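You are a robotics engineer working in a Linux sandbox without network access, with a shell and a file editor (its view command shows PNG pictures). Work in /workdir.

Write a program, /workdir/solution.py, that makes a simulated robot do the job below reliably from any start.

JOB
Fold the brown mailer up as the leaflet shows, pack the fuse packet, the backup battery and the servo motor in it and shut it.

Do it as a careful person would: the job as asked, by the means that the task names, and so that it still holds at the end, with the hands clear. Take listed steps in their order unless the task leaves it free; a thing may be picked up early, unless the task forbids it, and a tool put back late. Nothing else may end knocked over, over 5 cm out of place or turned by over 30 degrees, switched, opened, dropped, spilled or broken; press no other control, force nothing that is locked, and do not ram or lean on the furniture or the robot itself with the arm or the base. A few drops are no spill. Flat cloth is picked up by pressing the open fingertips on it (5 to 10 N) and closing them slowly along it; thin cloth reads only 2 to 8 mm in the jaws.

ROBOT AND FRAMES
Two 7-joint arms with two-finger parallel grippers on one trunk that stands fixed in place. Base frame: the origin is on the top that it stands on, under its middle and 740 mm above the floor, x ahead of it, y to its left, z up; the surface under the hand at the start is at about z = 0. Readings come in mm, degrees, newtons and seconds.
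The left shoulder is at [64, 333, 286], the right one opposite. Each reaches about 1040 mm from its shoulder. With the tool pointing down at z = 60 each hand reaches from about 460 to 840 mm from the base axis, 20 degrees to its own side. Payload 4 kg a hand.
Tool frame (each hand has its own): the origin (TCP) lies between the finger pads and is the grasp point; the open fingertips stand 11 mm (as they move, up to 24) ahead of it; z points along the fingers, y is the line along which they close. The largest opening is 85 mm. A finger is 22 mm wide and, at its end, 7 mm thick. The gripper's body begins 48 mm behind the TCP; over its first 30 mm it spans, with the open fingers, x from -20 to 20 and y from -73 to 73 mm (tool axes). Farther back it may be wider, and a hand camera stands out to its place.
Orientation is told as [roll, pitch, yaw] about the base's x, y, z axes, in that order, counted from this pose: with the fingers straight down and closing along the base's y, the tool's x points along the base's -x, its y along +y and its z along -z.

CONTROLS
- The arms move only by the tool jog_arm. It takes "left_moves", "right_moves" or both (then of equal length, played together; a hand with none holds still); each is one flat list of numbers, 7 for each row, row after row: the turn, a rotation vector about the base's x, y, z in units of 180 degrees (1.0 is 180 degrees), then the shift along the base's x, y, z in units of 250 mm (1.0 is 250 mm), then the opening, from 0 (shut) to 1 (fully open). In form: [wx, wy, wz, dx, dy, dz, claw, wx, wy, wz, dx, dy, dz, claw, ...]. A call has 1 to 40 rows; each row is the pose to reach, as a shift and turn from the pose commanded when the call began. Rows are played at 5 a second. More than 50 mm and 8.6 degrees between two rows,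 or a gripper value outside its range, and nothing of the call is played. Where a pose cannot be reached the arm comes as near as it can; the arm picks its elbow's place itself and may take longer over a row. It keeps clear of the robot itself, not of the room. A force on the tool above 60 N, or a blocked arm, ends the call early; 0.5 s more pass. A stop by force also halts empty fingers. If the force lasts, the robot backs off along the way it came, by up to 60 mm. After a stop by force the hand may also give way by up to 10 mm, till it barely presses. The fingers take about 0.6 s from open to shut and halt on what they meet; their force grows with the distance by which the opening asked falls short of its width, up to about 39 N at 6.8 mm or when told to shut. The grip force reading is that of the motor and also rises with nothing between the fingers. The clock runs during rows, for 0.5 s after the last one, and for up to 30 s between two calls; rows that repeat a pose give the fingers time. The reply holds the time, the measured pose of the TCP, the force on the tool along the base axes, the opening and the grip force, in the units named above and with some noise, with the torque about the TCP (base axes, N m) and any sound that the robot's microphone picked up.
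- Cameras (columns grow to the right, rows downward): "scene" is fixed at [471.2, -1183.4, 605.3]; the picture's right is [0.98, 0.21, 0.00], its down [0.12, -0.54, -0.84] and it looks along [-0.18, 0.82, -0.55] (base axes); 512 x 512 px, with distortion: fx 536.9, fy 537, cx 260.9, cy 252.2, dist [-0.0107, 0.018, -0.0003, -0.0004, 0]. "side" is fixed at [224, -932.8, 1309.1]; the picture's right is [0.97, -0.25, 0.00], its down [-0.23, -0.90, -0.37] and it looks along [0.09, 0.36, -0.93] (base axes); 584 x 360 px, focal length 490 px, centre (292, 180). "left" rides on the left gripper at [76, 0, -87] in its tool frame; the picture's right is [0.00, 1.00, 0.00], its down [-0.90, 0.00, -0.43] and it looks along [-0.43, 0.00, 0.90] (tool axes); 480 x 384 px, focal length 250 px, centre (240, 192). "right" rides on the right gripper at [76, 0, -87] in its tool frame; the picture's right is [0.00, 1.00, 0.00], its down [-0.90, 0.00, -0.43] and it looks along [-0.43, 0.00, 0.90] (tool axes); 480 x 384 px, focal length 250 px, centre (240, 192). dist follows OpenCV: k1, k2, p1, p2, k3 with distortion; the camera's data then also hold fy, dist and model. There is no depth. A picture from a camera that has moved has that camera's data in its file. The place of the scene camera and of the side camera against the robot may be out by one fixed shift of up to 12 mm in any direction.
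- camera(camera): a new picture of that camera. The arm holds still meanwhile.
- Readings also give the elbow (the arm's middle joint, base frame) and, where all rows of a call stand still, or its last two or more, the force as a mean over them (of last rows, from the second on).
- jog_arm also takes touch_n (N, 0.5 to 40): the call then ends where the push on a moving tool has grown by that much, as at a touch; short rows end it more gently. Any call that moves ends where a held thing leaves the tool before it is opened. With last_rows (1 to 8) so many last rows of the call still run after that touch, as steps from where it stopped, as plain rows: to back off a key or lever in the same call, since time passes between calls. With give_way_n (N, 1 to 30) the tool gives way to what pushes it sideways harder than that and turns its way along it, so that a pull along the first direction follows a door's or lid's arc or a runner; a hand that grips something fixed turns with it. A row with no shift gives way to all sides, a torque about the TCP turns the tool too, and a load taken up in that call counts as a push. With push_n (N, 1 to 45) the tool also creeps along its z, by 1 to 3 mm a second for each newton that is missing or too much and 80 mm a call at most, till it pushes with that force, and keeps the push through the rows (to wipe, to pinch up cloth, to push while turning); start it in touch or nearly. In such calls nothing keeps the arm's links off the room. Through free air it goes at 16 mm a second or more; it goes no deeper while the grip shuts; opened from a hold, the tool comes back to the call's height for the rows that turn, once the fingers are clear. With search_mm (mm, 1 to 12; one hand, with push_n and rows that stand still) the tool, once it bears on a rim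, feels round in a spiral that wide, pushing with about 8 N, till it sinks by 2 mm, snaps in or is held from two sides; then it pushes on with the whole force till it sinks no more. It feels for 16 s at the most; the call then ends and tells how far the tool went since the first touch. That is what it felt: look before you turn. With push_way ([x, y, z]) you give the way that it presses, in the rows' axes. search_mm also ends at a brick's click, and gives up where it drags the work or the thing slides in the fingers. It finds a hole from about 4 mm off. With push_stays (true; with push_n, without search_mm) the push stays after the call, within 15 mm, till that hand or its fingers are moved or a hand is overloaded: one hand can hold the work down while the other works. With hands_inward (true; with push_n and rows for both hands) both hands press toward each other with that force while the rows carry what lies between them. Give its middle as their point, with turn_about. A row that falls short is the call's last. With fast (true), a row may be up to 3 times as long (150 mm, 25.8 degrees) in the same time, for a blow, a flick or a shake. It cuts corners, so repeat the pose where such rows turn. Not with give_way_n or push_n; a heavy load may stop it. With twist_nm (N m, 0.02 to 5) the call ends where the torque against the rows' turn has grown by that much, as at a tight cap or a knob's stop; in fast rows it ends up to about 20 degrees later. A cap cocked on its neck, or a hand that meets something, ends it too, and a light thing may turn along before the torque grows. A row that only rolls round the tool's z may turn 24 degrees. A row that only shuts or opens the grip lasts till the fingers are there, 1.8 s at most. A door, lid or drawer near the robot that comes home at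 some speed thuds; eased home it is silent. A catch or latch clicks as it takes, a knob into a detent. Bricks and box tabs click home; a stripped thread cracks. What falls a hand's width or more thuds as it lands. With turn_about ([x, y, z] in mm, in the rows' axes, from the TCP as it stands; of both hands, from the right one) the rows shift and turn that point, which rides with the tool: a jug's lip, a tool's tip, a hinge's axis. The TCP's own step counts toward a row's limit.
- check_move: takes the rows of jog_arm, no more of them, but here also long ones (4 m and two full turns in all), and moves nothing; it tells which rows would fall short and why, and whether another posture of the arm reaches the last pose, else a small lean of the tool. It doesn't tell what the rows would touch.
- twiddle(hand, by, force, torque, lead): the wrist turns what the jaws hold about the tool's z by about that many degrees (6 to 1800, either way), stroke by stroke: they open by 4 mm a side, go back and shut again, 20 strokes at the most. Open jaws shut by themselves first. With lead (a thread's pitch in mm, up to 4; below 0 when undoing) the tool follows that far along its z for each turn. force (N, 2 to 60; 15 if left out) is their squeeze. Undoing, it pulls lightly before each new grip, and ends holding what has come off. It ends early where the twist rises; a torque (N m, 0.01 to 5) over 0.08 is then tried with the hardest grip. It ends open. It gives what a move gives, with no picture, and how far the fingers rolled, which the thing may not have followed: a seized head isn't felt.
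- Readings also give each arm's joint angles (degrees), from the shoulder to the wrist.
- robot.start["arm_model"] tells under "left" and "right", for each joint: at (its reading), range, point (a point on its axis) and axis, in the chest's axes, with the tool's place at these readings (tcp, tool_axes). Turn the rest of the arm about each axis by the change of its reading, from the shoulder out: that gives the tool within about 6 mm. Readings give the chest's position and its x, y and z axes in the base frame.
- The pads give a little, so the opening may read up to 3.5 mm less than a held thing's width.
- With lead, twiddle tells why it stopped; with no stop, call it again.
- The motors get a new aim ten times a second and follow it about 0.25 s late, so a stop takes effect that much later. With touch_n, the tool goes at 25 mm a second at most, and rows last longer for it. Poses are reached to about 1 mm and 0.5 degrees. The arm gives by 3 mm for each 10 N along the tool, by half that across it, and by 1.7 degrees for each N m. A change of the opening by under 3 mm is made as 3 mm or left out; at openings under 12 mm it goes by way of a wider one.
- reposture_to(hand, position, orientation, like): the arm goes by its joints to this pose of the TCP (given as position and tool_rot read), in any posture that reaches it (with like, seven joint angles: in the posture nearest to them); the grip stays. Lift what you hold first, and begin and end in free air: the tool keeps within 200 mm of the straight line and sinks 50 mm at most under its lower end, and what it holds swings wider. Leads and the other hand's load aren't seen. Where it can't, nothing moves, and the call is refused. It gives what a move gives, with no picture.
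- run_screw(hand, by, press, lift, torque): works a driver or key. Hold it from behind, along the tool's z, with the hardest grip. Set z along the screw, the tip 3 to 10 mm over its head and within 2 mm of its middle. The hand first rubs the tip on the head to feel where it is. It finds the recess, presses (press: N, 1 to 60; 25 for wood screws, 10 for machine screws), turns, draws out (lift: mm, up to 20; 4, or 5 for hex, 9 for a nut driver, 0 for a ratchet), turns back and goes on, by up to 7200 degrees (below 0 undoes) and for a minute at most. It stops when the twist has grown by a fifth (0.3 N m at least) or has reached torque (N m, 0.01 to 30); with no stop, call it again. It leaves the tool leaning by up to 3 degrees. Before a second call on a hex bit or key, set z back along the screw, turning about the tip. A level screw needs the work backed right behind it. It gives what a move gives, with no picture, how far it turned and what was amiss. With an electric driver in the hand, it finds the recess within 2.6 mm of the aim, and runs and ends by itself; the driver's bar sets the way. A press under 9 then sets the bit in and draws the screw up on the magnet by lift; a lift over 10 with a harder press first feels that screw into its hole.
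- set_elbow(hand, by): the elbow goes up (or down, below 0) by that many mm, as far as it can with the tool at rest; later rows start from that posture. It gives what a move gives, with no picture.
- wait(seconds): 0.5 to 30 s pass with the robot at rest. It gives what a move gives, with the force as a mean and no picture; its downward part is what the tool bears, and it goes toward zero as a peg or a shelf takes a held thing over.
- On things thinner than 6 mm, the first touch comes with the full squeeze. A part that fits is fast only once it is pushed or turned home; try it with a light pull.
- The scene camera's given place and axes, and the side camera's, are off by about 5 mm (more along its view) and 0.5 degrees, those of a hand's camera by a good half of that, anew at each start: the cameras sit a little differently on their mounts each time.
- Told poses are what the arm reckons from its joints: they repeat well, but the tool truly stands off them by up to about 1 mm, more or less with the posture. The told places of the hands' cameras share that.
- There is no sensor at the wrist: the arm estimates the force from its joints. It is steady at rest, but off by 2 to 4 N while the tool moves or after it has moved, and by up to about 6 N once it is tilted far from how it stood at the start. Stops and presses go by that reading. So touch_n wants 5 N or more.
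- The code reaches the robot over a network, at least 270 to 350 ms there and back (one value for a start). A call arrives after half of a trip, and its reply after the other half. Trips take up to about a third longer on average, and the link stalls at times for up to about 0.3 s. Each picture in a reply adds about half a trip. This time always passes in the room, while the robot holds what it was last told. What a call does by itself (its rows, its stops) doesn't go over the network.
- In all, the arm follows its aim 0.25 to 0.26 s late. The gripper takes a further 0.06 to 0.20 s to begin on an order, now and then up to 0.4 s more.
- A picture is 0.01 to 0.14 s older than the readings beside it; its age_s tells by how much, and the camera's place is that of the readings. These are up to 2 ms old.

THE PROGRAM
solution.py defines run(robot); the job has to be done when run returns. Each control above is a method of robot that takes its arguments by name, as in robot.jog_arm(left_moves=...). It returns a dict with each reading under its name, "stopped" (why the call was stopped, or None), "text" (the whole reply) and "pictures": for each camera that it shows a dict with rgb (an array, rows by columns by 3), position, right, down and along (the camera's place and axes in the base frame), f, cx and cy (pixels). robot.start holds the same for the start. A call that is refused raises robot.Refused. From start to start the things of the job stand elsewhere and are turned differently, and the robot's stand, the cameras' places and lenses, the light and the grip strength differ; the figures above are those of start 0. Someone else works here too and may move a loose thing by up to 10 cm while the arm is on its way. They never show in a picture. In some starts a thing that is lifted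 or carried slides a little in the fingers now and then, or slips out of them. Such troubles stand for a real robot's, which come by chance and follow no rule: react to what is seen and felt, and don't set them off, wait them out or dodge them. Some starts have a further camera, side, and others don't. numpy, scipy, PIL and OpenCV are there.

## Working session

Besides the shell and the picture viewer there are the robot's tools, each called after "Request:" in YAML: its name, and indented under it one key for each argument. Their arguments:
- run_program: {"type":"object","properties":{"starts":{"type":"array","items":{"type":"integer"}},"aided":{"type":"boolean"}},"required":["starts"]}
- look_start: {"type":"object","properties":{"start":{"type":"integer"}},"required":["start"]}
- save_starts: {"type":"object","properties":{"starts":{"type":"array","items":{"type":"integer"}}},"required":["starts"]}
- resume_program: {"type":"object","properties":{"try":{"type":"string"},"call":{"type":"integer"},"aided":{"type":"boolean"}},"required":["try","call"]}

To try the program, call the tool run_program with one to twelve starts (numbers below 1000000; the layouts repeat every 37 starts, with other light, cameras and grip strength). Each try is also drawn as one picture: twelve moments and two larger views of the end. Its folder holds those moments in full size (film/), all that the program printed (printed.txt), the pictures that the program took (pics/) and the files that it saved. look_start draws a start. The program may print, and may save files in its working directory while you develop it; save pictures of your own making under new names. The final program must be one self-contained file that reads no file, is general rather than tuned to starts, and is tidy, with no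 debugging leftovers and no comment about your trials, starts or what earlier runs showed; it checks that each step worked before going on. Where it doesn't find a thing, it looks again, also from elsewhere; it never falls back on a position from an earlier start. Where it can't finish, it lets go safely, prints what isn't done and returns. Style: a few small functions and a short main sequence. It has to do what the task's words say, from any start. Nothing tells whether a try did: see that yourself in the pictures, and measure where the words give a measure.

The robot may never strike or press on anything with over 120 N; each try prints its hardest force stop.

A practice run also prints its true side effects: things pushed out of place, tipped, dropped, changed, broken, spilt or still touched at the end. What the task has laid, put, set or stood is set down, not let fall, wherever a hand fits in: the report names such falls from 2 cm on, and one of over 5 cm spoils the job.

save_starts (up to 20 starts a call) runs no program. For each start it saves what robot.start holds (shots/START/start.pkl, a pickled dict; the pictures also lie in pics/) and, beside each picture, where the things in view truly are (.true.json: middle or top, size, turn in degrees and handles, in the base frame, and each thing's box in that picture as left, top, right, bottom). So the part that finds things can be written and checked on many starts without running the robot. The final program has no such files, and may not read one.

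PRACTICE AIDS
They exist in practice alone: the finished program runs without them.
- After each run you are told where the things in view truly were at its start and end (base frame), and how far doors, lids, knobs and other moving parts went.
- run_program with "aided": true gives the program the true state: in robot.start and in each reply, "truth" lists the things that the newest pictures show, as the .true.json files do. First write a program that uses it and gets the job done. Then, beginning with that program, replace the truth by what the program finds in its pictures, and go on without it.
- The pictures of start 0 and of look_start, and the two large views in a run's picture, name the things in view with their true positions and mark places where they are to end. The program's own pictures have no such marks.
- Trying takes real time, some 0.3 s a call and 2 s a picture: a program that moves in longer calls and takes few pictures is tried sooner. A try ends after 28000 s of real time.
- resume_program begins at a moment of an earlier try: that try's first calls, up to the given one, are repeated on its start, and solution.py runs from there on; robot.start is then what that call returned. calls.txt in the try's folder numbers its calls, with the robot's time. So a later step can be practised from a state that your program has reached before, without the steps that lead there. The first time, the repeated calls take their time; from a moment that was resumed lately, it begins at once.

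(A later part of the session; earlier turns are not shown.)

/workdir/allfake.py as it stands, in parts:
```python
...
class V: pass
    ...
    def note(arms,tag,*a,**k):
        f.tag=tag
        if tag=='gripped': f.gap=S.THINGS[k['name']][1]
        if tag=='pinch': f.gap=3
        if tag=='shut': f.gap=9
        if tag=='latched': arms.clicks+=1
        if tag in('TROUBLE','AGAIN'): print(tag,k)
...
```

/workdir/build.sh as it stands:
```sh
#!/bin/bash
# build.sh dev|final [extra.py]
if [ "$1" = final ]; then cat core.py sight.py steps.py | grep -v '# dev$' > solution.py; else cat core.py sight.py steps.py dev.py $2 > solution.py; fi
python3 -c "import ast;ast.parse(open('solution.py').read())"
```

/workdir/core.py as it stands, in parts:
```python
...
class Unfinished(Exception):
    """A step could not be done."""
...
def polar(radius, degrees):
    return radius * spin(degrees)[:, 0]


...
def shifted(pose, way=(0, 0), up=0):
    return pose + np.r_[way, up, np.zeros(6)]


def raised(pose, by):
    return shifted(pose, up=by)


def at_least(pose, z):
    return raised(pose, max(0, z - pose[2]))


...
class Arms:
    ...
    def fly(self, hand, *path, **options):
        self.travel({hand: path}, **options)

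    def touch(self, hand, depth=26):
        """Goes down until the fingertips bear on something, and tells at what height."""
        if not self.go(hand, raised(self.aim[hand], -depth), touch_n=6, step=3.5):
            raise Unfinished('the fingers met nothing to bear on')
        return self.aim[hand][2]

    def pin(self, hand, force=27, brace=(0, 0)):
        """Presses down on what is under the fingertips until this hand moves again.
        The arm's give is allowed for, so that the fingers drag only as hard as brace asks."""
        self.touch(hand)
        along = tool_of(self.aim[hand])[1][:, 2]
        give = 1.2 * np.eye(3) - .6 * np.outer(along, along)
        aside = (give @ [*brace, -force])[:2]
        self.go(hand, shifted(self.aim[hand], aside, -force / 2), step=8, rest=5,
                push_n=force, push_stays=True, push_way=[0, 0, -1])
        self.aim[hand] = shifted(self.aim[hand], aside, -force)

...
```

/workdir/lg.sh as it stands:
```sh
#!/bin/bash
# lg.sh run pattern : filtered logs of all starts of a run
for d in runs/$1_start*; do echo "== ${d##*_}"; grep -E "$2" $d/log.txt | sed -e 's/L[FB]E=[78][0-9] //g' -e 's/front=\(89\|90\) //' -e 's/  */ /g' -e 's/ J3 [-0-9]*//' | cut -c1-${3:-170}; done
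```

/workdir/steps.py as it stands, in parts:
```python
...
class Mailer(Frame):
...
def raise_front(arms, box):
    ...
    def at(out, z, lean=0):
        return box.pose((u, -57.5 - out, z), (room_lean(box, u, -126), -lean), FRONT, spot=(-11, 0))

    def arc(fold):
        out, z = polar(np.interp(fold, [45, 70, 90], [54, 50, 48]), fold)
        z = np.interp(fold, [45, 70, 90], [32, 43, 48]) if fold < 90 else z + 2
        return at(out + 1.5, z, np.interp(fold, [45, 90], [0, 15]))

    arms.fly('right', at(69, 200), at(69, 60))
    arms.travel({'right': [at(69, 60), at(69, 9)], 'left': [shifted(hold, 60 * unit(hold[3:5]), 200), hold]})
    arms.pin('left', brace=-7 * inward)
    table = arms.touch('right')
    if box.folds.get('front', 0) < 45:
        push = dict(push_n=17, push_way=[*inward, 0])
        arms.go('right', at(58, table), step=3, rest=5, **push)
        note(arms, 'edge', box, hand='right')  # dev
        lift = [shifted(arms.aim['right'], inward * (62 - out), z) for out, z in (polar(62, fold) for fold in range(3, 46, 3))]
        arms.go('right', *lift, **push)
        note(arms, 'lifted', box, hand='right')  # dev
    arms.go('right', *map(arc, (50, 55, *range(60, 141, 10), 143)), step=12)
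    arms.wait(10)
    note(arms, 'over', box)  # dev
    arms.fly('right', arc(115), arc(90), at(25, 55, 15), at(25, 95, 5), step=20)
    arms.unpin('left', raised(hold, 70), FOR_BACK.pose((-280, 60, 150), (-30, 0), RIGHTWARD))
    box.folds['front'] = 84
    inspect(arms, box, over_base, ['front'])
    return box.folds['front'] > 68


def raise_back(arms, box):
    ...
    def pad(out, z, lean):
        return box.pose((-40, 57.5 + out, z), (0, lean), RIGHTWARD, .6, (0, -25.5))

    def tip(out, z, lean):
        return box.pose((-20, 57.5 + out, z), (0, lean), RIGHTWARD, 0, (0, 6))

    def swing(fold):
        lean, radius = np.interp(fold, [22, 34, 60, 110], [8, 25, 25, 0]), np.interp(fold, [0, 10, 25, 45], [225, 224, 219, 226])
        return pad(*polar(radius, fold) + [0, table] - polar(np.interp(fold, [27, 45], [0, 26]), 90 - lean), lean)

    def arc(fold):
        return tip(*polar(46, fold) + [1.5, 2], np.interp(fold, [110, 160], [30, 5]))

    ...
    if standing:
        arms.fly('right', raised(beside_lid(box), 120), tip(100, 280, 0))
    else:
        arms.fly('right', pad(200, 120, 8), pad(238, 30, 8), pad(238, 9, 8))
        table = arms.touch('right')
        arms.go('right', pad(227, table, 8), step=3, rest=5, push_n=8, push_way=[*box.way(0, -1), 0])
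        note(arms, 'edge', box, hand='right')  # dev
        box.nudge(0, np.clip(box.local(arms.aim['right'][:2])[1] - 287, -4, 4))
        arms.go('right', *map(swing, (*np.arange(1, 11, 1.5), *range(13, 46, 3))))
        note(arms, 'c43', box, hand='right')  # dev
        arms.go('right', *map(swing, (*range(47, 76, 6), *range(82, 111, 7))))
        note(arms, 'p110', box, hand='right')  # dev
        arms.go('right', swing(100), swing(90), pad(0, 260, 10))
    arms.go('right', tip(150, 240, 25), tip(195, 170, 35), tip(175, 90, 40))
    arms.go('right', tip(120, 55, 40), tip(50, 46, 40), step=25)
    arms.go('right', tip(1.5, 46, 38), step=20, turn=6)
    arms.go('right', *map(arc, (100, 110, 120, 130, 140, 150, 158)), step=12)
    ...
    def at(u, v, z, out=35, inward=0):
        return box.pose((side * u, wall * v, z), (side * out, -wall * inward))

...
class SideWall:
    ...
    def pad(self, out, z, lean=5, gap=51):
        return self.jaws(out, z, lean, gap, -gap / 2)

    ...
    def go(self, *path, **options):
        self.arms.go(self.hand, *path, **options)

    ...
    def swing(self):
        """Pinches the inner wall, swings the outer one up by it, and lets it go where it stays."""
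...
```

Request:
run_program:
  starts: [33,0,17,31,8]
  aided: true

```text
start 33: the program ran to its end; ended at 342 s after 121 calls; force stops 0; side effects: none; picture: runs/064_start33/film.png
truly, at the start (base frame, mm): brown mailer middle [318.0, -444.0, 2.0], turned -69.0 degrees; fuse packet middle [503.0, -657.0, 9.0], turned -113.0 degrees; brown mailer inside top [322.0, -442.0, 3.0], turned -69.0 degrees; backup battery middle [641.0, -555.0, 9.0], turned -105.0 degrees; servo motor middle [449.0, -722.0, 9.0], turned 118.0 degrees; leaflet middle [607.0, -165.0, 133.0], turned -42.0 degrees; brown mailer right back ear middle [443.0, -526.0, 2.0], turned to 0.0 degrees (shut 90.0, open 0.0); brown mailer right lid wing middle [523.0, -485.0, 2.0], turned to 0.0 degrees (shut 90.0, open 0.0); brown mailer right outer wall middle [364.0, -565.0, 2.0], turned to -0.0 degrees (shut 90.0, open 0.0); brown mailer back wall middle [402.0, -412.0, 2.0], turned to -0.0 degrees (shut 90.0, open 0.0); brown mailer right wall top middle [376.0, -598.0, 2.0], turned to 0.0 degrees (shut 90.0, open 0.0); brown mailer lid middle [484.0, -382.0, 2.0], turned to -0.0 degrees (shut 90.0, open 0.0); brown mailer right inner wall middle [388.0, -630.0, 2.0], turned to 0.0 degrees (shut 90.0, open 0.0); brown mailer right front ear middle [278.0, -587.0, 2.0], turned to -0.0 degrees (shut 90.0, open 0.0); brown mailer tuck flap middle [562.0, -352.0, 2.0], turned to -0.0 degrees (shut 90.0, open 0.0); brown mailer front wall middle [235.0, -475.0, 2.0], turned to 0.0 degrees (shut 90.0, open 0.0)
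truly, at the end (base frame, mm): brown mailer middle [270.0, -457.0, 2.0], turned -71.0 degrees; fuse packet middle [503.0, -657.0, 9.0], turned -113.0 degrees; brown mailer inside top [274.0, -456.0, 3.0], turned -71.0 degrees; backup battery middle [641.0, -555.0, 9.0], turned -105.0 degrees; servo motor middle [449.0, -722.0, 9.0], turned 118.0 degrees; pink cloth middle [181.0, -59.0, 17.0], its own corners [[122.0, -114.0, 1.0], [200.0, -96.0, 1.0], [264.0, 38.0, 1.0], [152.0, 24.0, 6.0]], 26% lying open; brown mailer right lid wing middle [469.0, -505.0, 25.0], turned to 1.1 degrees (shut 90.0, open 0.0); brown mailer tuck flap middle [504.0, -375.0, 60.0], turned to 0.5 degrees (shut 90.0, open 0.0); brown mailer lid middle [432.0, -400.0, 25.0], turned to 24.5 degrees (shut 90.0, open 0.0); brown mailer right back ear middle [393.0, -542.0, 2.0], turned to 1.0 degrees (shut 90.0, open 0.0); brown mailer right front ear middle [252.0, -591.0, 31.0], turned to -0.7 degrees (shut 90.0, open 0.0); brown mailer back wall middle [354.0, -428.0, 2.0], turned to 0.0 degrees (shut 90.0, open 0.0); brown mailer front wall middle [212.0, -477.0, 33.0], turned to 82.5 degrees (shut 90.0, open 0.0); brown mailer right outer wall middle [313.0, -580.0, 2.0], turned to 0.0 degrees (shut 90.0, open 0.0); brown mailer right wall top middle [325.0, -613.0, 2.0], turned to 0.2 degrees (shut 90.0, open 0.0); blue cloth middle [24.0, -187.0, 23.0], its own corners [[24.0, -181.0, 1.0], [75.0, -227.0, 1.0], [113.0, -222.0, 3.0], [-37.0, -138.0, 16.0]], 18% lying open
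truly, parts that move: brown mailer right back ear turns from 90 (shut) to 0 (open) degrees: 0 at the start, 0 to 2.4 on the way, 1 at the end; brown mailer right lid wing turns from 90 (shut) to 0 (open) degrees: 0 at the start, 0 to 1.3 on the way, 1.1 at the end; brown mailer right outer wall turns from 90 (shut) to 0 (open) degrees: -0 at the start, -0 to 2.6 on the way, 0 at the end; brown mailer back wall turns from 90 (shut) to 0 (open) degrees: -0 at the start, -0.1 to 7.3 on the way, 0 at the end; brown mailer right wall top turns from 90 (shut) to 0 (open) degrees: 0 at the start, -0.1 to 0.3 on the way, 0.2 at the end; brown mailer lid turns from 90 (shut) to 0 (open) degrees: -0 at the start, -0.3 to 51.3 on the way, 24.5 at the end; brown mailer right inner wall turns from 90 (shut) to 0 (open) degrees: 0 at the start, -0.1 to 0 on the way, -0 at the end; brown mailer right front ear turns from 90 (shut) to 0 (open) degrees: -0 at the start, -9.4 to 0.1 on the way, -0.7 at the end
Not done: raising the back wall, and what follows (it would not stay)

start 0: the program ran to its end; ended at 361 s after 135 calls; force stops 0; side effects: none; picture: runs/064_start0/film.png
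truly, at the start (base frame, mm): brown mailer middle [321.0, -348.0, 2.0], turned 25.0 degrees; fuse packet middle [529.0, -576.0, 9.0], turned 109.0 degrees; brown mailer inside top [319.0, -344.0, 3.0], turned 25.0 degrees; backup battery middle [571.0, -485.0, 9.0], turned -31.0 degrees; servo motor middle [368.0, -654.0, 9.0], turned 173.0 degrees; brown mailer right lid wing middle [346.0, -141.0, 2.0], turned to 0.0 degrees (shut 90.0, open 0.0); leaflet middle [593.0, -135.0, 133.0], turned -45.0 degrees; brown mailer right back ear middle [393.0, -217.0, 2.0], turned to 0.0 degrees (shut 90.0, open 0.0); brown mailer tuck flap middle [211.0, -112.0, 2.0], turned to -0.0 degrees (shut 90.0, open 0.0); brown mailer lid middle [246.0, -188.0, 2.0], turned to -0.0 degrees (shut 90.0, open 0.0); brown mailer front wall middle [359.0, -428.0, 2.0], turned to 0.0 degrees (shut 90.0, open 0.0); brown mailer left front ear middle [249.0, -478.0, 2.0], turned to -0.0 degrees (shut 90.0, open 0.0); pink cloth middle [146.0, -24.0, 17.0], its own corners [[87.0, -79.0, 1.0], [165.0, -61.0, 1.0], [229.0, 74.0, 1.0], [116.0, 59.0, 6.0]], 26% lying open; brown mailer back wall middle [283.0, -267.0, 2.0], turned to -0.0 degrees (shut 90.0, open 0.0); brown mailer right front ear middle [467.0, -376.0, 2.0], turned to -0.0 degrees (shut 90.0, open 0.0); brown mailer right wall top middle [470.0, -278.0, 2.0], turned to 0.0 degrees (shut 90.0, open 0.0)
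truly, at the end (base frame, mm): brown mailer middle [269.0, -454.0, 2.0], turned -72.0 degrees; fuse packet middle [541.0, -591.0, 9.0], turned 46.0 degrees; brown mailer inside top [272.0, -453.0, 3.0], turned -72.0 degrees; backup battery middle [608.0, -523.0, 9.0], turned -135.0 degrees; servo motor middle [411.0, -718.0, 9.0], turned 45.0 degrees; pink cloth middle [146.0, -24.0, 17.0], its own corners [[87.0, -79.0, 1.0], [165.0, -61.0, 1.0], [229.0, 74.0, 1.0], [116.0, 59.0, 6.0]], 26% lying open; brown mailer right lid wing middle [466.0, -505.0, 25.0], turned to 1.1 degrees (shut 90.0, open 0.0); brown mailer tuck flap middle [504.0, -376.0, 60.0], turned to 0.4 degrees (shut 90.0, open 0.0); brown mailer lid middle [431.0, -400.0, 25.0], turned to 24.4 degrees (shut 90.0, open 0.0); brown mailer right back ear middle [390.0, -541.0, 2.0], turned to 1.0 degrees (shut 90.0, open 0.0); brown mailer right front ear middle [245.0, -589.0, 31.0], turned to -12.8 degrees (shut 90.0, open 0.0); brown mailer back wall middle [353.0, -426.0, 2.0], turned to -0.0 degrees (shut 90.0, open 0.0); brown mailer front wall middle [213.0, -473.0, 33.0], turned to 87.2 degrees (shut 90.0, open 0.0); brown mailer right outer wall middle [310.0, -578.0, 2.0], turned to 0.0 degrees (shut 90.0, open 0.0); brown mailer right wall top middle [321.0, -611.0, 2.0], turned to -0.0 degrees (shut 90.0, open 0.0); brown mailer right inner wall middle [332.0, -643.0, 2.0], turned to -0.0 degrees (shut 90.0, open 0.0)
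truly, parts that move: brown mailer right lid wing turns from 90 (shut) to 0 (open) degrees: 0 at the start, 0 to 1.4 on the way, 1.1 at the end; brown mailer right back ear turns from 90 (shut) to 0 (open) degrees: 0 at the start, 0 to 2.2 on the way, 1 at the end; brown mailer tuck flap turns from 90 (shut) to 0 (open) degrees: -0 at the start, -0.3 to 11.1 on the way, 0.4 at the end; brown mailer lid turns from 90 (shut) to 0 (open) degrees: -0 at the start, -0.1 to 51.2 on the way, 24.4 at the end; brown mailer front wall turns from 90 (shut) to 0 (open) degrees: 0 at the start, 0 to 147 on the way, 87.2 at the end; brown mailer left front ear turns from 90 (shut) to 0 (open) degrees: -0 at the start, -27.9 to -0 on the way, -12.8 at the end; brown mailer back wall turns from 90 (shut) to 0 (open) degrees: -0 at the start, -0.1 to 6 on the way, -0 at the end; brown mailer right front ear turns from 90 (shut) to 0 (open) degrees: -0 at the start, -27.9 to -0 on the way, -12.8 at the end
Not done: raising the back wall, and what follows (it would not stay)

start 17: the program ran to its end; ended at 317 s after 119 calls; force stops 0; side effects: none; picture: runs/064_start17/film.png
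truly, at the start (base frame, mm): brown mailer middle [399.0, -441.0, 2.0], turned 44.0 degrees; fuse packet middle [547.0, -599.0, 9.0], turned -3.0 degrees; brown mailer inside top [396.0, -438.0, 3.0], turned 44.0 degrees; backup battery middle [648.0, -528.0, 9.0], turned 83.0 degrees; servo motor middle [577.0, -487.0, 9.0], turned 109.0 degrees; leaflet middle [547.0, -81.0, 133.0], turned -44.0 degrees; brown mailer front wall middle [461.0, -504.0, 2.0], turned to 0.0 degrees (shut 90.0, open 0.0); brown mailer left front ear middle [374.0, -588.0, 2.0], turned to -0.0 degrees (shut 90.0, open 0.0); brown mailer left outer wall middle [306.0, -532.0, 2.0], turned to -0.0 degrees (shut 90.0, open 0.0); brown mailer right front ear middle [546.0, -419.0, 2.0], turned to -0.0 degrees (shut 90.0, open 0.0); brown mailer left wall top middle [281.0, -556.0, 2.0], turned to -0.0 degrees (shut 90.0, open 0.0); brown mailer left inner wall middle [257.0, -580.0, 2.0], turned to -0.0 degrees (shut 90.0, open 0.0); model arm hand middle [820.0, -682.0, 270.0], turned to -0.0 degrees (shut -15.0, open 90.0); brown mailer right outer wall middle [492.0, -350.0, 2.0], turned to -0.0 degrees (shut 90.0, open 0.0); model arm forearm middle [820.0, -670.0, 213.0], turned to -0.0 degrees (shut -15.0, open 95.0); brown mailer back wall middle [337.0, -377.0, 2.0], turned to -0.0 degrees (shut 90.0, open 0.0)
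truly, at the end (base frame, mm): brown mailer middle [270.0, -455.0, 2.0], turned -71.0 degrees; fuse packet middle [547.0, -599.0, 9.0], turned -3.0 degrees; brown mailer inside top [274.0, -454.0, 3.0], turned -71.0 degrees; backup battery middle [648.0, -528.0, 9.0], turned 83.0 degrees; servo motor middle [469.0, -660.0, 9.0], turned 45.0 degrees; pink cloth middle [146.0, -24.0, 17.0], its own corners [[87.0, -79.0, 1.0], [165.0, -61.0, 1.0], [229.0, 74.0, 1.0], [116.0, 59.0, 6.0]], 26% lying open; brown mailer right lid wing middle [469.0, -503.0, 25.0], turned to 1.1 degrees (shut 90.0, open 0.0); brown mailer tuck flap middle [505.0, -374.0, 59.0], turned to 0.9 degrees (shut 90.0, open 0.0); brown mailer lid middle [433.0, -399.0, 25.0], turned to 24.3 degrees (shut 90.0, open 0.0); brown mailer right back ear middle [393.0, -540.0, 2.0], turned to 1.1 degrees (shut 90.0, open 0.0); brown mailer right front ear middle [247.0, -589.0, 31.0], turned to -17.7 degrees (shut 90.0, open 0.0); brown mailer back wall middle [355.0, -426.0, 2.0], turned to -0.0 degrees (shut 90.0, open 0.0); brown mailer front wall middle [215.0, -474.0, 33.0], turned to 88.3 degrees (shut 90.0, open 0.0); brown mailer right outer wall middle [313.0, -578.0, 2.0], turned to 0.0 degrees (shut 90.0, open 0.0); brown mailer right wall top middle [324.0, -611.0, 2.0], turned to -0.0 degrees (shut 90.0, open 0.0); brown mailer right inner wall middle [336.0, -643.0, 2.0], turned to -0.0 degrees (shut 90.0, open 0.0)
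truly, parts that move: brown mailer front wall turns from 90 (shut) to 0 (open) degrees: 0 at the start, 0 to 149.2 on the way, 88.3 at the end; brown mailer left front ear turns from 90 (shut) to 0 (open) degrees: -0 at the start, -37.2 to -0 on the way, -17.8 at the end; brown mailer left outer wall turns from 90 (shut) to 0 (open) degrees: -0 at the start, -0.1 to 0.1 on the way, -0 at the end; brown mailer right front ear turns from 90 (shut) to 0 (open) degrees: -0 at the start, -37.2 to -0 on the way, -17.7 at the end; brown mailer left wall top turns from 90 (shut) to 0 (open) degrees: -0 at the start, -0 to 1.3 on the way, 1.3 at the end; brown mailer left inner wall turns from 90 (shut) to 0 (open) degrees: -0 at the start, -0 to 0.1 on the way, 0 at the end; model arm hand turns from -15 (shut) to 90 (open) degrees: -0 at the start, -0 to -0 on the way, -0 at the end; brown mailer right outer wall turns from 90 (shut) to 0 (open) degrees: -0 at the start, -0 to 3.2 on the way, 0 at the end
Not done: raising the back wall, and what follows (it would not stay)

start 31: the program ran to its end; ended at 230 s after 113 calls; force stops 0; side effects: none; picture: runs/064_start31/film.png
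truly, at the start (base frame, mm): brown mailer middle [228.0, -396.0, 2.0], turned -50.0 degrees; fuse packet middle [515.0, -485.0, 9.0], turned 38.0 degrees; brown mailer inside top [231.0, -393.0, 3.0], turned -50.0 degrees; backup battery middle [493.0, -602.0, 9.0], turned 4.0 degrees; servo motor middle [406.0, -673.0, 9.0], turned -52.0 degrees; leaflet middle [587.0, -135.0, 133.0], turned -47.0 degrees; brown mailer left lid wing middle [294.0, -197.0, 2.0], turned to 0.0 degrees (shut 90.0, open 0.0); brown mailer tuck flap middle [428.0, -229.0, 2.0], turned to -0.0 degrees (shut 90.0, open 0.0); pink cloth middle [146.0, -24.0, 17.0], its own corners [[87.0, -79.0, 1.0], [165.0, -61.0, 1.0], [229.0, 74.0, 1.0], [116.0, 59.0, 6.0]], 26% lying open; brown mailer right wall top middle [334.0, -522.0, 2.0], turned to 0.0 degrees (shut 90.0, open 0.0); brown mailer right inner wall middle [356.0, -548.0, 2.0], turned to 0.0 degrees (shut 90.0, open 0.0); brown mailer right outer wall middle [312.0, -495.0, 2.0], turned to -0.0 degrees (shut 90.0, open 0.0); brown mailer right back ear middle [373.0, -432.0, 2.0], turned to 0.0 degrees (shut 90.0, open 0.0); brown mailer lid middle [364.0, -282.0, 2.0], turned to -0.0 degrees (shut 90.0, open 0.0); brown mailer left back ear middle [219.0, -247.0, 2.0], turned to 0.0 degrees (shut 90.0, open 0.0); brown mailer right front ear middle [238.0, -544.0, 2.0], turned to -0.0 degrees (shut 90.0, open 0.0)
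truly, at the end (base frame, mm): brown mailer middle [264.0, -450.0, 2.0], turned -45.0 degrees; fuse packet middle [579.0, -553.0, 9.0], turned 44.0 degrees; brown mailer inside top [267.0, -447.0, 3.0], turned -45.0 degrees; backup battery middle [510.0, -622.0, 9.0], turned 45.0 degrees; servo motor middle [440.0, -695.0, 9.0], turned -134.0 degrees; pink cloth middle [146.0, -24.0, 17.0], its own corners [[87.0, -79.0, 1.0], [165.0, -61.0, 1.0], [229.0, 74.0, 1.0], [116.0, 59.0, 6.0]], 26% lying open; brown mailer right outer wall middle [356.0, -542.0, 2.0], turned to 0.0 degrees (shut 90.0, open 0.0); brown mailer right back ear middle [411.0, -473.0, 2.0], turned to 0.1 degrees (shut 90.0, open 0.0); brown mailer right wall top middle [381.0, -566.0, 2.0], turned to -0.0 degrees (shut 90.0, open 0.0); brown mailer right inner wall middle [405.0, -591.0, 2.0], turned to -0.0 degrees (shut 90.0, open 0.0); brown mailer back wall middle [327.0, -387.0, 2.0], turned to 0.0 degrees (shut 90.0, open 0.0); brown mailer right front ear middle [287.0, -597.0, 2.0], turned to 0.1 degrees (shut 90.0, open 0.0); brown mailer right lid wing middle [467.0, -403.0, 2.0], turned to 0.1 degrees (shut 90.0, open 0.0); blue cloth middle [-11.0, -152.0, 23.0], its own corners [[-11.0, -145.0, 1.0], [40.0, -192.0, 1.0], [78.0, -187.0, 3.0], [-72.0, -102.0, 16.0]], 18% lying open; brown mailer front wall middle [201.0, -513.0, 2.0], turned to 0.2 degrees (shut 90.0, open 0.0); brown mailer lid middle [388.0, -325.0, 2.0], turned to -0.0 degrees (shut 90.0, open 0.0)
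truly, parts that move: brown mailer left lid wing turns from 90 (shut) to 0 (open) degrees: 0 at the start, 0 to 0 on the way, 0 at the end; brown mailer tuck flap turns from 90 (shut) to 0 (open) degrees: -0 at the start, -0 to -0 on the way, -0 at the end; brown mailer right wall top turns from 90 (shut) to 0 (open) degrees: 0 at the start, 0 to 0 on the way, -0 at the end; brown mailer right inner wall turns from 90 (shut) to 0 (open) degrees: 0 at the start, 0 to 0 on the way, -0 at the end; brown mailer right outer wall turns from 90 (shut) to 0 (open) degrees: -0 at the start, -0 to 0.2 on the way, 0 at the end; brown mailer right back ear turns from 90 (shut) to 0 (open) degrees: 0 at the start, 0 to 0.1 on the way, 0.1 at the end; brown mailer lid turns from 90 (shut) to 0 (open) degrees: -0 at the start, -0 to -0 on the way, -0 at the end; brown mailer left back ear turns from 90 (shut) to 0 (open) degrees: 0 at the start, 0 to 0.4 on the way, 0.4 at the end
Not done: raising the front wall, and what follows (the fingers met nothing to bear on)

start 8: the program ran to its end; ended at 214 s after 107 calls; force stops 0; side effects: none; picture: runs/064_start8/film.png
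truly, at the start (base frame, mm): brown mailer middle [239.0, -465.0, 2.0], turned -50.0 degrees; fuse packet middle [456.0, -642.0, 9.0], turned -134.0 degrees; brown mailer inside top [242.0, -462.0, 3.0], turned -50.0 degrees; backup battery middle [614.0, -422.0, 9.0], turned 25.0 degrees; servo motor middle [533.0, -494.0, 9.0], turned -96.0 degrees; brown mailer right lid wing middle [445.0, -437.0, 2.0], turned to 0.0 degrees (shut 90.0, open 0.0); brown mailer right back ear middle [383.0, -502.0, 2.0], turned to 0.0 degrees (shut 90.0, open 0.0); brown mailer lid middle [375.0, -352.0, 2.0], turned to -0.0 degrees (shut 90.0, open 0.0); brown mailer back wall middle [307.0, -408.0, 2.0], turned to -0.0 degrees (shut 90.0, open 0.0); brown mailer tuck flap middle [439.0, -299.0, 2.0], turned to -0.0 degrees (shut 90.0, open 0.0); brown mailer right outer wall middle [322.0, -565.0, 2.0], turned to -0.0 degrees (shut 90.0, open 0.0); brown mailer right wall top middle [344.0, -592.0, 2.0], turned to 0.0 degrees (shut 90.0, open 0.0); brown mailer right inner wall middle [366.0, -618.0, 2.0], turned to 0.0 degrees (shut 90.0, open 0.0); pink cloth middle [146.0, -24.0, 17.0], its own corners [[87.0, -79.0, 1.0], [165.0, -61.0, 1.0], [229.0, 74.0, 1.0], [116.0, 59.0, 6.0]], 26% lying open; brown mailer left lid wing middle [305.0, -267.0, 2.0], turned to 0.0 degrees (shut 90.0, open 0.0); leaflet middle [640.0, -208.0, 133.0], turned -42.0 degrees
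truly, at the end (base frame, mm): brown mailer middle [236.0, -464.0, 2.0], turned -50.0 degrees; fuse packet middle [472.0, -660.0, 9.0], turned -135.0 degrees; brown mailer inside top [239.0, -461.0, 3.0], turned -50.0 degrees; backup battery middle [664.0, -468.0, 9.0], turned 45.0 degrees; servo motor middle [588.0, -547.0, 9.0], turned -135.0 degrees; pink cloth middle [146.0, -24.0, 17.0], its own corners [[87.0, -79.0, 1.0], [165.0, -61.0, 1.0], [229.0, 74.0, 1.0], [116.0, 59.0, 6.0]], 26% lying open; brown mailer right back ear middle [380.0, -500.0, 2.0], turned to 0.0 degrees (shut 90.0, open 0.0); brown mailer right outer wall middle [319.0, -564.0, 2.0], turned to 0.0 degrees (shut 90.0, open 0.0); brown mailer right wall top middle [341.0, -591.0, 2.0], turned to -0.0 degrees (shut 90.0, open 0.0); brown mailer right lid wing middle [442.0, -436.0, 2.0], turned to 0.0 degrees (shut 90.0, open 0.0); brown mailer right inner wall middle [363.0, -617.0, 2.0], turned to -0.0 degrees (shut 90.0, open 0.0); brown mailer back wall middle [304.0, -407.0, 2.0], turned to 0.0 degrees (shut 90.0, open 0.0); blue cloth middle [-11.0, -152.0, 23.0], its own corners [[-11.0, -145.0, 1.0], [40.0, -192.0, 1.0], [78.0, -187.0, 3.0], [-72.0, -102.0, 16.0]], 18% lying open; brown mailer lid middle [371.0, -351.0, 2.0], turned to 0.0 degrees (shut 90.0, open 0.0); brown mailer right front ear middle [245.0, -612.0, 2.0], turned to 0.0 degrees (shut 90.0, open 0.0); brown mailer front wall middle [167.0, -520.0, 2.0], turned to -0.0 degrees (shut 90.0, open 0.0)
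truly, parts that move: brown mailer right lid wing turns from 90 (shut) to 0 (open) degrees: 0 at the start, 0 to 0 on the way, 0 at the end; brown mailer right back ear turns from 90 (shut) to 0 (open) degrees: 0 at the start, 0 to 0 on the way, 0 at the end; brown mailer lid turns from 90 (shut) to 0 (open) degrees: -0 at the start, -0 to -0 on the way, 0 at the end; brown mailer back wall turns from 90 (shut) to 0 (open) degrees: -0 at the start, -0 to -0 on the way, 0 at the end; brown mailer tuck flap turns from 90 (shut) to 0 (open) degrees: -0 at the start, -0 to -0 on the way, -0 at the end; brown mailer right outer wall turns from 90 (shut) to 0 (open) degrees: -0 at the start, -0 to 0.1 on the way, 0 at the end; brown mailer right wall top turns from 90 (shut) to 0 (open) degrees: 0 at the start, 0 to 0 on the way, -0 at the end; brown mailer right inner wall turns from 90 (shut) to 0 (open) degrees: 0 at the start, 0 to 0 on the way, -0 at the end
Not done: raising the front wall, and what follows (the fingers met nothing to bear on)
```

```bash
cd /workdir; for s in 33 31 8; do echo == $s; grep -v -E 'locate|sight|gripped|set ' runs/064_start$s/log.txt | sed -e 's/  */ /g' -e 's/ J3 [-0-9]*//' | cut -c1-210 | head -32; done
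```

```text
== 33
#9 t20 survey err[ 2.5 -1.4 0.6] share=0.94 mount=[ 0. -0.2 -0. 2.3 1.2 -6.1 0.1] | 
#11 t28 inspect err[ 2.3 -1. 0.8] share=0.82 | 
#17 t47 edge err[4.6 2.4 1.8] | | r [ 73 -116 0] F[ 4 -18 2] gap 0.0 o[27 36 4]
#18 t51 lifted err[4.6 2.4 1.8] | front=46 | r [ 72 -98 45] F[ 4 -11 3] gap 0.0
#20 t66 over err[5.3 4.3 2.8] | front=19
#24 t77 inspect err[ 1.7 -2.1 0.7] share=0.83 front=24.45 | front=19
#24 t77 AGAIN what=raising the front wall | front=19
#26 t79 inspect err[ 2.1 -2.5 0.8] share=0.82 front=19.98 | front=19
#32 t98 edge err[ 4.2 -0.1 1.8] | front=21 | r [ 72 -114 2] F[ 4 -17 6] gap 0.0 o[27 37 4]
#33 t102 lifted err[ 4.2 -0.1 1.8] | front=74 | r [ 69 -75 43] F[ 0 -2 -2] gap 0.0
#35 t117 over err[ 4.2 -0.1 1.8] | front=140 LFE=-9 RFE=-9
#39 t128 inspect err[ 2.4 -1.7 0.8] share=0.86 front=80.38 | front=83
#41 t130 inspect err[ 2.5 -1.9 0.8] share=0.86 front=80.53 | front=83
#43 t134 pinch gap=2.7 | front=90
#48 t140 inspect err[ 2.2 -1.4 0.6] share=0.86 front=80.66 | front=83
#54 t156 edge err[ 3.7 -3.1 0.6] | front=83 | r [-39 285 2] F[ 3 9 -1] gap 51.9 o[-139 0 8]
#55 t161 c43 err[ 3.7 -1. -0.4] | front=83 lid=51 tuck=10 | r [-39 215 139] F[ 5 11 11] gap 51.9
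#56 t164 p110 err[ 3.7 -1. -0.4] | front=83 lid=27 | r [-42 -24 187] F[1 1 0] gap 50.7
#62 t188 over err[ 3.7 -1. -0.4] | front=83 lid=24
#67 t199 inspect err[ 0.6 -1.9 0.2] share=0.69 back=1.83 lid=22.82 | 
#67 t199 AGAIN what=raising the back wall | 
#69 t203 inspect err[ 1.1 -1.7 0.1] share=0.78 front=80.95 | front=83
#75 t218 edge err[ 2.4 -1.1 0.1] | front=83 lid=3 | r [-40 285 2] F[ 1 9 -1] gap 51.6 o[-139 0 9]
#76 t223 c43 err[ 2.1 -0.5 0.1] | back=7 front=83 lid=48 tuck=2 | r [-41 208 133] F[-1 3 1] gap 50.7
#77 t226 p110 err[ 3. -0.8 0.1] | front=83 lid=27 | r [-41 -25 186] F[0 2 0] gap 50.7
#83 t250 over err[ 3. -0.8 0.1] | front=83 lid=24
#88 t261 inspect err[ 1.3 -1.1 0.6] share=0.72 back=0.13 lid=25.56 | 
#88 t261 AGAIN what=raising the back wall | 
#90 t264 inspect err[ 1.2 -1.3 0.6] share=0.81 front=80.77 | front=83
#96 t280 edge err[ 1.9 -2.6 0.6] | front=83 lid=3 | r [-40 285 3] F[1 8 0] gap 51.6 o[-139 0 8]
#97 t285 c43 err[ 1.5 -1. 0.6] | back=7 front=83 lid=47 tuck=2 | r [-40 209 132] F[1 2 0] gap 51.3
#98 t288 p110 err[ 1.5 -1. 0.6] | front=83 lid=27 | r [-41 -23 186] F[ 0 1 -1] gap 50.7
== 31
#9 t21 survey err[-1.9 -1.7 0.1] share=0.9 mount=[-0.2 0.1 -0. -0.8 -0.3 -0.1 -0.2] | 
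#40 t85 inspect err[-0.6 -1.4 0.2] share=0.87 | 
#43 t94 dragged err[ 4.5 -6.7 5.2] short=59.11 | 
#46 t97 inspect err[-1. -0.9 0.3] share=0.89 | 
#51 t113 TROUBLE what=raising the front wall why=the fingers met nothing to bear on | 
#63 t135 AGAIN what=raising the front wall | 
#65 t137 inspect err[-0.8 -0.4 0.1] share=0.91 | 
#70 t153 TROUBLE what=raising the front wall why=the fingers met nothing to bear on | 
#82 t175 AGAIN what=raising the front wall | 
#84 t177 inspect err[-1.5 -0.8 -0. ] share=0.93 | 
#89 t193 TROUBLE what=raising the front wall why=the fingers met nothing to bear on | 
#101 t215 AGAIN what=raising the front wall | 
end
== 8
#9 t21 survey err[1.1 0.8 0.3] share=0.92 mount=[-0.1 -0.3 -0.1 1.4 -1.6 -3.6 -0. ] | 
#40 t80 inspect err[1.3 1.3 0.5] share=0.9 | 
#45 t98 TROUBLE what=raising the front wall why=the fingers met nothing to bear on | 
#57 t120 AGAIN what=raising the front wall | 
#59 t122 inspect err[1.1 1.2 0.3] share=0.89 | 
#64 t137 TROUBLE what=raising the front wall why=the fingers met nothing to bear on | 
#76 t159 AGAIN what=raising the front wall | 
#78 t162 inspect err[1.4 1.3 0.3] share=0.89 | 
#83 t178 TROUBLE what=raising the front wall why=the fingers met nothing to bear on | 
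#95 t200 AGAIN what=raising the front wall | 
end
```

```bash
cd /workdir && awk '/^def raise_front/,/^# -+ ears/' old/steps_057.py; sed -n 41,56p runs/064_start8/calls.txt | cut -c1-250; ls runs/064_start8
```

```text
def raise_front(arms, box):
    """The left hand holds the base down. The right one lifts the wall by friction on its edge,
    gets under it and folds it well past upright, for the card springs back."""
    drag_clear(arms, box)
    left, right, inward = unit(box.local(BASES['left'])), box.local(BASES['right']), box.way(0, 1)
    u = max((-70, -35, 35, 70), key=lambda u: 3 * min(np.hypot(u - right[0], 126 + right[1]), 290) - u * left[0])
    hold = box.pose((u + 45 * left[0], 35, 16), 35 * left, np.degrees(np.arctan2(left[1], left[0])) - 90)

    def at(out, z, lean=0):
        return box.pose((u, -57.5 - out, z), (room_lean(box, u, -126), -lean), FRONT, spot=(-11, 0))

    def arc(fold):
        out, z = polar(np.interp(fold, [15, 45, 70, 90], [57, 54, 50, 48]), fold)
        z = np.interp(fold, [15, 45, 70, 90], [4, 32, 43, 48]) if fold < 90 else z + 2
        return at(out + 1.5, z, np.interp(fold, [45, 90], [0, 15]))

    arms.fly('right', at(69, 200), at(69, 60))
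    arms.travel({'right': [at(69, 60), at(69, 9)], 'left': [shifted(hold, 60 * unit(hold[3:5]), 200), hold]})
    arms.pin('left', brace=-7 * inward)
    table = arms.touch('right')
    if box.folds.get('front', 0) < 20:
        push = dict(push_n=17, push_way=[*inward, 0])
        arms.go('right', at(58, table), step=3, rest=5, **push)
        edge = arms.aim['right']
        note(arms, 'edge', box, hand='right')  # dev
        lift = [shifted(edge, inward * (62 - out), z) for out, z in (polar(62, fold) for fold in range(3, 46, 3))]
        arms.go('right', *lift, **push)
        note(arms, 'lifted', box, hand='right')  # dev
        box.nudge(0, box.local(edge[:2])[1] + 119.5)
        arms.fly('right', shifted(arms.aim['right'], -25 * inward, -15), at(68, table + 4), step=15)
    arms.go('right', *map(arc, (*range(15, 60, 5), *range(60, 141, 10), 143)))
    arms.wait(10)
    note(arms, 'over', box)  # dev
    arms.fly('right', arc(115), arc(90), at(25, 55, 15), at(25, 95, 5), step=20)
    arms.unpin('left', raised(hold, 70), FOR_BACK.pose((-280, 60, 150), (-30, 0), RIGHTWARD))
    box.folds['front'] = 84
    inspect(arms, box, over_base, ['front'])
    return box.folds['front'] > 68


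def raise_back(arms, box):
    """The left hand holds the left wall down. The right one lifts the far edge of the tuck, swings
    back wall and lid up as one, and then folds the back wall's crease well past upright."""
    def pad(out, z, lean):
        return box.pose((-40, 57.5 + out, z), (0, lean), RIGHTWARD, .6, (0, -25.5))

    def tip(out, z, lean):
        return box.pose((-20, 57.5 + out, z), (0, lean), RIGHTWARD, 0, (0, 6))

    def chord(fold):
        return pad(*polar(np.interp(fold, [0, 10, 25], [225, 224, 219]), fold) + [0, table], 8)

    def face(fold):
        lean, (out, z) = np.interp(fold, [60, 110], [25, 0]), polar(226, fold)
        return pad(*[out, z] - polar(min(26, (z - table - 3) / np.cos(np.radians(lean))), 90 - lean), lean)

    def arc(fold):
        return tip(*polar(46, fold) + [1.5, 2], np.interp(fold, [110, 160], [30, 5]))

    standing = box.folds.get('back', 0) > 30
    bring(arms, box, FOR_BACK, beside_lid if standing else over_base, ['front'])
    hold, near = box.pose((-140, 0, 20), (-35, 0), RIGHTWARD), box.pose((-250, 10, 70), (-35, 0), RIGHTWARD)
    arms.fly('left', near, raised(hold, 20), hold)
    arms.pin('left', brace=box.way(0, 3))
    if standing:
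        arms.fly('right', raised(beside_lid(box), 120), tip(100, 280, 0))
    else:
        arms.fly('right', pad(200, 120, 8), pad(238, 30, 8), pad(238, 9, 8))
        table = arms.touch('right')
        arms.go('right', pad(227, table, 8), step=3, rest=5, push_n=8, push_way=[*box.way(0, -1), 0])
        note(arms, 'edge', box, hand='right')  # dev
        box.nudge(0, np.clip(box.local(arms.aim['right'][:2])[1] - 287, -4, 4))
        arms.go('right', *map(chord, (*np.arange(1, 11, 1.5), *range(13, 26, 3))))
        note(arms, 'c25', box, hand='right')  # dev
        arms.go('right', pad(222, 80, 12), pad(236, 50, 20), pad(234, table + 3, 25), step=20)
        arms.go('right', *map(face, (*range(2, 21, 3), *range(25, 46, 5), *range(51, 76, 6), *range(82, 111, 7))))
        note(arms, 'p110', box, hand='right')  # dev
        arms.go('right', face(100), face(90), pad(0, 260, 10))
    arms.go('right', tip(150, 240, 25), tip(195, 170, 35), tip(175, 90, 40))
    arms.go('right', tip(120, 55, 40), tip(50, 46, 40), step=25)
    arms.go('right', tip(1.5, 46, 38), step=20, turn=6)
    arms.go('right', *map(arc, (100, 110, 120, 130, 140, 150, 158)), step=12)
    arms.wait(12)
    note(arms, 'over', box)  # dev
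    arms.go('right', arc(135), arc(115), arc(95), tip(20, 55, 35), tip(90, 90, 30), step=20)
    arms.unpin('left', raised(hold, 20), near)
    arms.fly('right', tip(100, 180, 20), tip(100, 280, 0), raised(beside_lid(box), 120))
    box.folds.update({'back': 85, 'lid': 9, 'left back ear': -12, 'right back ear': -12})
    inspect(arms, box, beside_lid, ['back', 'lid'])
    return box.folds['back'] > 76


# ---------------------------------------------------------------- ears and side walls
41 86.0 s jog_arm
42 90.2 s jog_arm
43 92.3 s jog_arm
44 94.7 s jog_arm
45 97.9 s jog_arm
46 99.3 s jog_arm
47 101.0 s jog_arm
48 102.4 s jog_arm
49 104.0 s jog_arm
50 106.5 s jog_arm
51 110.2 s jog_arm
52 112.6 s jog_arm
53 115.5 s jog_arm
54 116.6 s jog_arm
55 117.6 s jog_arm
56 118.6 s jog_arm
calls.txt
film
film.png
log.txt
pics
printed.txt
solution.py
v011.pkl
v020.pkl
v029.pkl
v040.pkl
v059.pkl
v078.pkl
```

```bash
cd /workdir && ./lg.sh 057 'edge|lifted|over|c[0-9]+|p[0-9]+|under|AGAIN' 190 | head -70
```

```text
== start0
#46 t111 edge err[ 0.8 -1.4 1.2] | | r [ -68 -123 1] F[ 1 -17 -2] gap 0.0 o[-67 33 4]
#47 t115 lifted err[ 0.8 -1.4 1.2] | front=48 | r [ -69 -103 47] F[ -1 -13 6] gap 0.0
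#50 t132 over err[0.4 1.5 1.2] | front=10
#54 t143 AGAIN what=raising the front wall | front=10
#63 t177 over err[-0.2 -4. 0.1] | front=142 LFE=-14 RFE=-14
#82 t218 edge err[ 0.9 -2.7 0.1] | front=84 | r [-38 285 3] F[ 1 8 -2] gap 52.0 o[-140 0 9]
#83 t221 c25 err[ 0.9 -0.9 0.1] | back=3 front=84 lid=27 tuck=10 | r [-39 259 96] F[2 9 1] gap 52.4
#85 t229 p110 err[ 0.8 -4.1 -0.9] | back=97 front=84 lid=22 tuck=3 | r [-42 -24 184] F[ 1 2 -1] gap 51.2
#91 t252 over err[ 1. -6.3 -0.9] | back=148 front=84 LBE=-29 lid=6 RBE=-29
#136 t366 edge err[-8.9 -0.8 0.3] | back=81 RBE=79 RFE=83 | r [221 -18 3] F[ 8 1 -1] gap 52.8 o[-71 -59 38]
== start17
#28 t69 edge err[ 0.3 -4.3 -0.3] | front=3 | r [ -70 -124 4] F[ 1 -18 -1] gap 0.0 o[-56 31 4]
#29 t73 lifted err[ 0.3 -4.3 -0.3] | front=51 | r [ -70 -101 50] F[ -1 -11 4] gap 0.0
#32 t90 over err[ 0.3 0.1 -0.3] | front=140 LFE=-11
#51 t131 edge err[ 1.8 -0.4 -0.1] | front=83 | r [-38 286 1] F[ 2 8 -1] gap 53.1 o[-139 0 9]
#52 t135 c25 err[ 1.5 -0.2 -0.1] tilt 1 | front=83 lid=29 tuck=11 | r [-39 257 97] F[ 4 10 3] gap 53.6
#54 t142 p110 err[ 0.2 -9.3 -1.1] | front=83 lid=6 | r [-42 -25 186] F[ 0 1 -1] gap 50.9
#60 t166 over err[ 0.6 -8.4 -1.1] | front=83 lid=6
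#67 t180 AGAIN what=raising the back wall | 
#75 t198 edge err[ 1.1 1.2 -0.2] | front=83 lid=2 tuck=11 | r [-39 284 2] F[ 0 9 -1] gap 52.5 o[-140 0 9]
#76 t201 c25 err[ 1.1 3.8 -0.2] | back=8 front=83 lid=22 tuck=19 | r [-40 254 93] F[ 1 4 -1] gap 51.5
#78 t208 p110 err[ 1.1 3.8 -0.2] | back=96 front=83 lid=24 tuck=16 | r [-41 -24 185] F[0 2 1] gap 51.2
#84 t232 over err[ 2.7 -1. -1.2] | back=150 front=78 LBE=-37 lid=5 RBE=-37
#131 t346 edge err[-6.7 -1.1 0.1] | RBE=80 RFE=80 | r [223 -18 3] F[ 9 1 -2] gap 53.1 o[-70 -59 38]
#174 t469 AGAIN what=locking the right wall | RBE=82 RFE=83 RIW=73 ROW=51 RWT=32
#207 t560 AGAIN what=locking the right wall | RBE=82 RFE=83 RIW=69 ROW=52 RWT=47
#240 t651 AGAIN what=locking the right wall | RBE=90 RFE=90 RIW=106 ROW=90 RWT=73
== start33
#17 t46 edge err[4.6 2.5 1.8] | | r [ 74 -116 0] F[ 4 -17 2] gap 0.0 o[26 36 4]
#18 t50 lifted err[4.6 2.5 1.8] | front=46 | r [ 74 -97 45] F[ 5 -12 6] gap 0.0
#21 t68 over err[ 4.6 -1.4 1.8] | front=139 LFE=-9 RFE=-9
#40 t107 edge err[ 2.4 -2.7 0.7] | front=83 | r [-39 285 3] F[2 8 1] gap 51.9 o[-139 0 8]
#41 t110 c25 err[ 2.4 -0.9 0.7] | back=3 front=83 lid=27 tuck=10 | r [-39 258 97] F[4 9 2] gap 51.9
#43 t118 p110 err[ 2.3 -4. -0.3] | back=97 front=83 lid=22 tuck=3 | r [-42 -23 184] F[1 3 0] gap 51.3
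#49 t142 over err[ 2.9 -5.3 -1.3] | back=148 front=82 LBE=-28 lid=8 RBE=-28
#94 t256 edge err[-6.7 -1.2 0. ] | back=82 RBE=79 RFE=74 | r [225 -19 3] F[ 9 1 -2] gap 51.9 o[-70 -59 39]
#137 t382 AGAIN what=locking the right wall | RBE=80 RFE=84 RIW=72 ROW=51 RWT=42
#184 t501 edge err[ 3.6 -0.1 -0.1] tilt 1 | RBE=90 RFE=90 RIW=89 ROW=90 RWT=90 | l [-226 -18 1] F[-9 1 4] gap 52.5 o[ 70 -57 39]
#226 t632 AGAIN what=locking the left wall | LBE=90 LFE=90 LIW=91 LOW=90 LWT=88 RFE=90 RIW=89 ROW=90 RWT=90
#259 t727 AGAIN what=locking the left wall | LBE=90 LFE=90 LIW=90 LOW=90 LWT=89 RFE=90 RIW=90 ROW=90 RWT=90
== start9
#37 t87 edge err[-0.4 0.5 -0.3] | front=3 | r [ -71 -119 3] F[ -1 -17 0] gap 0.0 o[-35 35 4]
#38 t91 lifted err[-0.7 1.4 -0.3] | front=51 | r [-71 -96 49] F[ -1 -12 10] gap 0.0
#41 t108 over err[-1.4 -0.2 -0.3] | front=141 LFE=-13
#60 t150 edge err[ 0.8 -2.2 0.4] | front=84 | r [-39 273 8] F[-1 2 4] gap 51.9 o[-139 0 8]
#61 t153 c25 err[0.8 1.8 0.4] | front=84 | r [-41 254 97] F[-2 1 0] gap 51.6
#63 t160 p110 err[0.8 1.8 0.4] | front=84 | r [-41 -22 184] F[0 0 0] gap 51.6
#69 t184 over err[0.8 1.8 0.4] | front=84
#74 t194 AGAIN what=raising the back wall | front=84
#82 t211 edge err[ 0.5 -1.2 -0.6] | front=84 | r [-40 272 7] F[0 3 4] gap 51.6 o[-139 0 9]
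#83 t215 c25 err[ 0.5 2.8 -0.6] | front=84 | r [-41 253 93] F[-1 1 0] gap 51.3
#85 t222 p110 err[ 0.5 2.8 -0.6] | front=84 | r [-41 -22 183] F[-1 2 0] gap 51.3
#91 t246 over err[ 0.5 2.8 -0.6] | front=84
#108 t276 AGAIN what=raising the back wall | front=84
#122 t295 AGAIN what=raising the back wall | front=84
```

```bash
cd /workdir && cp steps.py old/steps_064.py && cp core.py old/core_064.py && python3 - <<'E'
import re
c=open('core.py').read()
old=c[c.index('    def touch(self'):c.index('    def pin(self')]
new='''    def touch(self, hand):
        """Goes down until the fingertips bear on something, and tells whether they do."""
        return self.go(hand, raised(self.aim[hand], -26), touch_n=6, step=3.5)

    def level(self, hand):
        """Sets the fingertips on the bench, or level with it beyond its edge, and tells their height."""
        if not self.touch(hand):
            self.fly(hand, at_least(self.aim[hand], 0))
        return self.aim[hand][2]

'''
c=c.replace(old,new)
c=c.replace('''        self.touch(hand)
        along =''','''        if not self.touch(hand):
            raise Unfinished('the fingers met nothing to bear on')
        along =''')
open('core.py','w').write(c)
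s=open('steps.py').read()
s=s.replace("table = arms.touch(","table = arms.level(")
s=s.replace('''        out, z = polar(np.interp(fold, [45, 70, 90], [54, 50, 48]), fold)
        z = np.interp(fold, [45, 70, 90], [32, 43, 48]) if fold < 90 else z + 2
        return at(out + 1.5, z, np.interp(fold, [45, 90], [0, 15]))
''','''        return at(*polar(48, fold) + [1.5, 2], np.interp(fold, [60, 90], [0, 15]))
''')
s=s.replace('''        lift = [shifted(arms.aim['right'], inward * (62 - out), z) for out, z in (polar(62, fold) for fold in range(3, 46, 3))]
        arms.go('right', *lift, **push)
        note(arms, 'lifted', box, hand='right')  # dev
    arms.go('right', *map(arc, (50, 55, *range(60, 141, 10), 143)), step=12)
''','''        lift = [polar(62, fold) for fold in range(3, 61, 3)]
        arms.go('right', *[shifted(arms.aim['right'], inward * (62 - out), z) for out, z in lift], **push)
        note(arms, 'lifted', box, hand='right')  # dev
    else:
        arms.go('right', at(45, 30), at(25, 45), step=12)
    arms.go('right', *map(arc, (*range(80, 141, 10), 143)), step=12)
''')
old=s[s.index("    def swing(fold):\n        lean, radius"):s.index("    def arc(fold):\n        return tip(")]
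s=s.replace(old,'''    def edge(fold):
        radius, lean = np.interp(fold, [0, 10, 25], [225, 224, 219]), np.interp(fold, [22, 40], [8, 20])
        return pad(*polar(radius, fold) + [0, table], lean)

    def under(fold):
        lean, (out, z) = np.interp(fold, [60, 110], [25, 0]), polar(226, fold)
        return pad(*[out, z] - polar(min(26, (z - table - 3) / np.cos(np.radians(lean))), 90 - lean), lean)

''')
old=s[s.index("        arms.go('right', *map(swing, (*np.arange"):s.index("    arms.go('right', tip(150, 240, 25)")]
s=s.replace(old,'''        arms.go('right', *map(edge, (*np.arange(1, 11, 1.5), *range(13, 47, 3))), rest=4)
        note(arms, 'c46', box, hand='right')  # dev
        arms.go('right', pad(190, 145, 16), pad(225, 95, 14), pad(236, 50, 20), pad(234, table + 3, 25), step=20)
        note(arms, 'rested', box, hand='right')  # dev
        arms.go('right', *map(under, (*range(2, 21, 3), *range(25, 46, 5), *range(51, 76, 6), *range(82, 111, 7))))
        note(arms, 'p110', box, hand='right')  # dev
        arms.go('right', under(100), under(90), pad(0, 260, 10))
''')
open('steps.py','w').write(s)
E
grep -n "touch(" steps.py; ./build.sh dev && timeout 500 python3 allfake.py 33,8,31,17 2>&1 | cut -c1-160 | head -20
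```

```text
300:        arms.touch('right')
Traceback (most recent call last):
  File "/workdir/allfake.py", line 23, in <module>
    for s in (map(int,[a for a in sys.argv[1:] if a!='v']) if sys.argv[1:] else range(37)): go(s,'v' in sys.argv)
              ^^^^^^^^^^^^^^^^^^^^^^^^^^^^^^^^^^^^^^^^^^^^^^^^^^^^^^^^^^^^^^^^^^^^^^^^^^^
ValueError: invalid literal for int() with base 10: '33,8,31,17'
```

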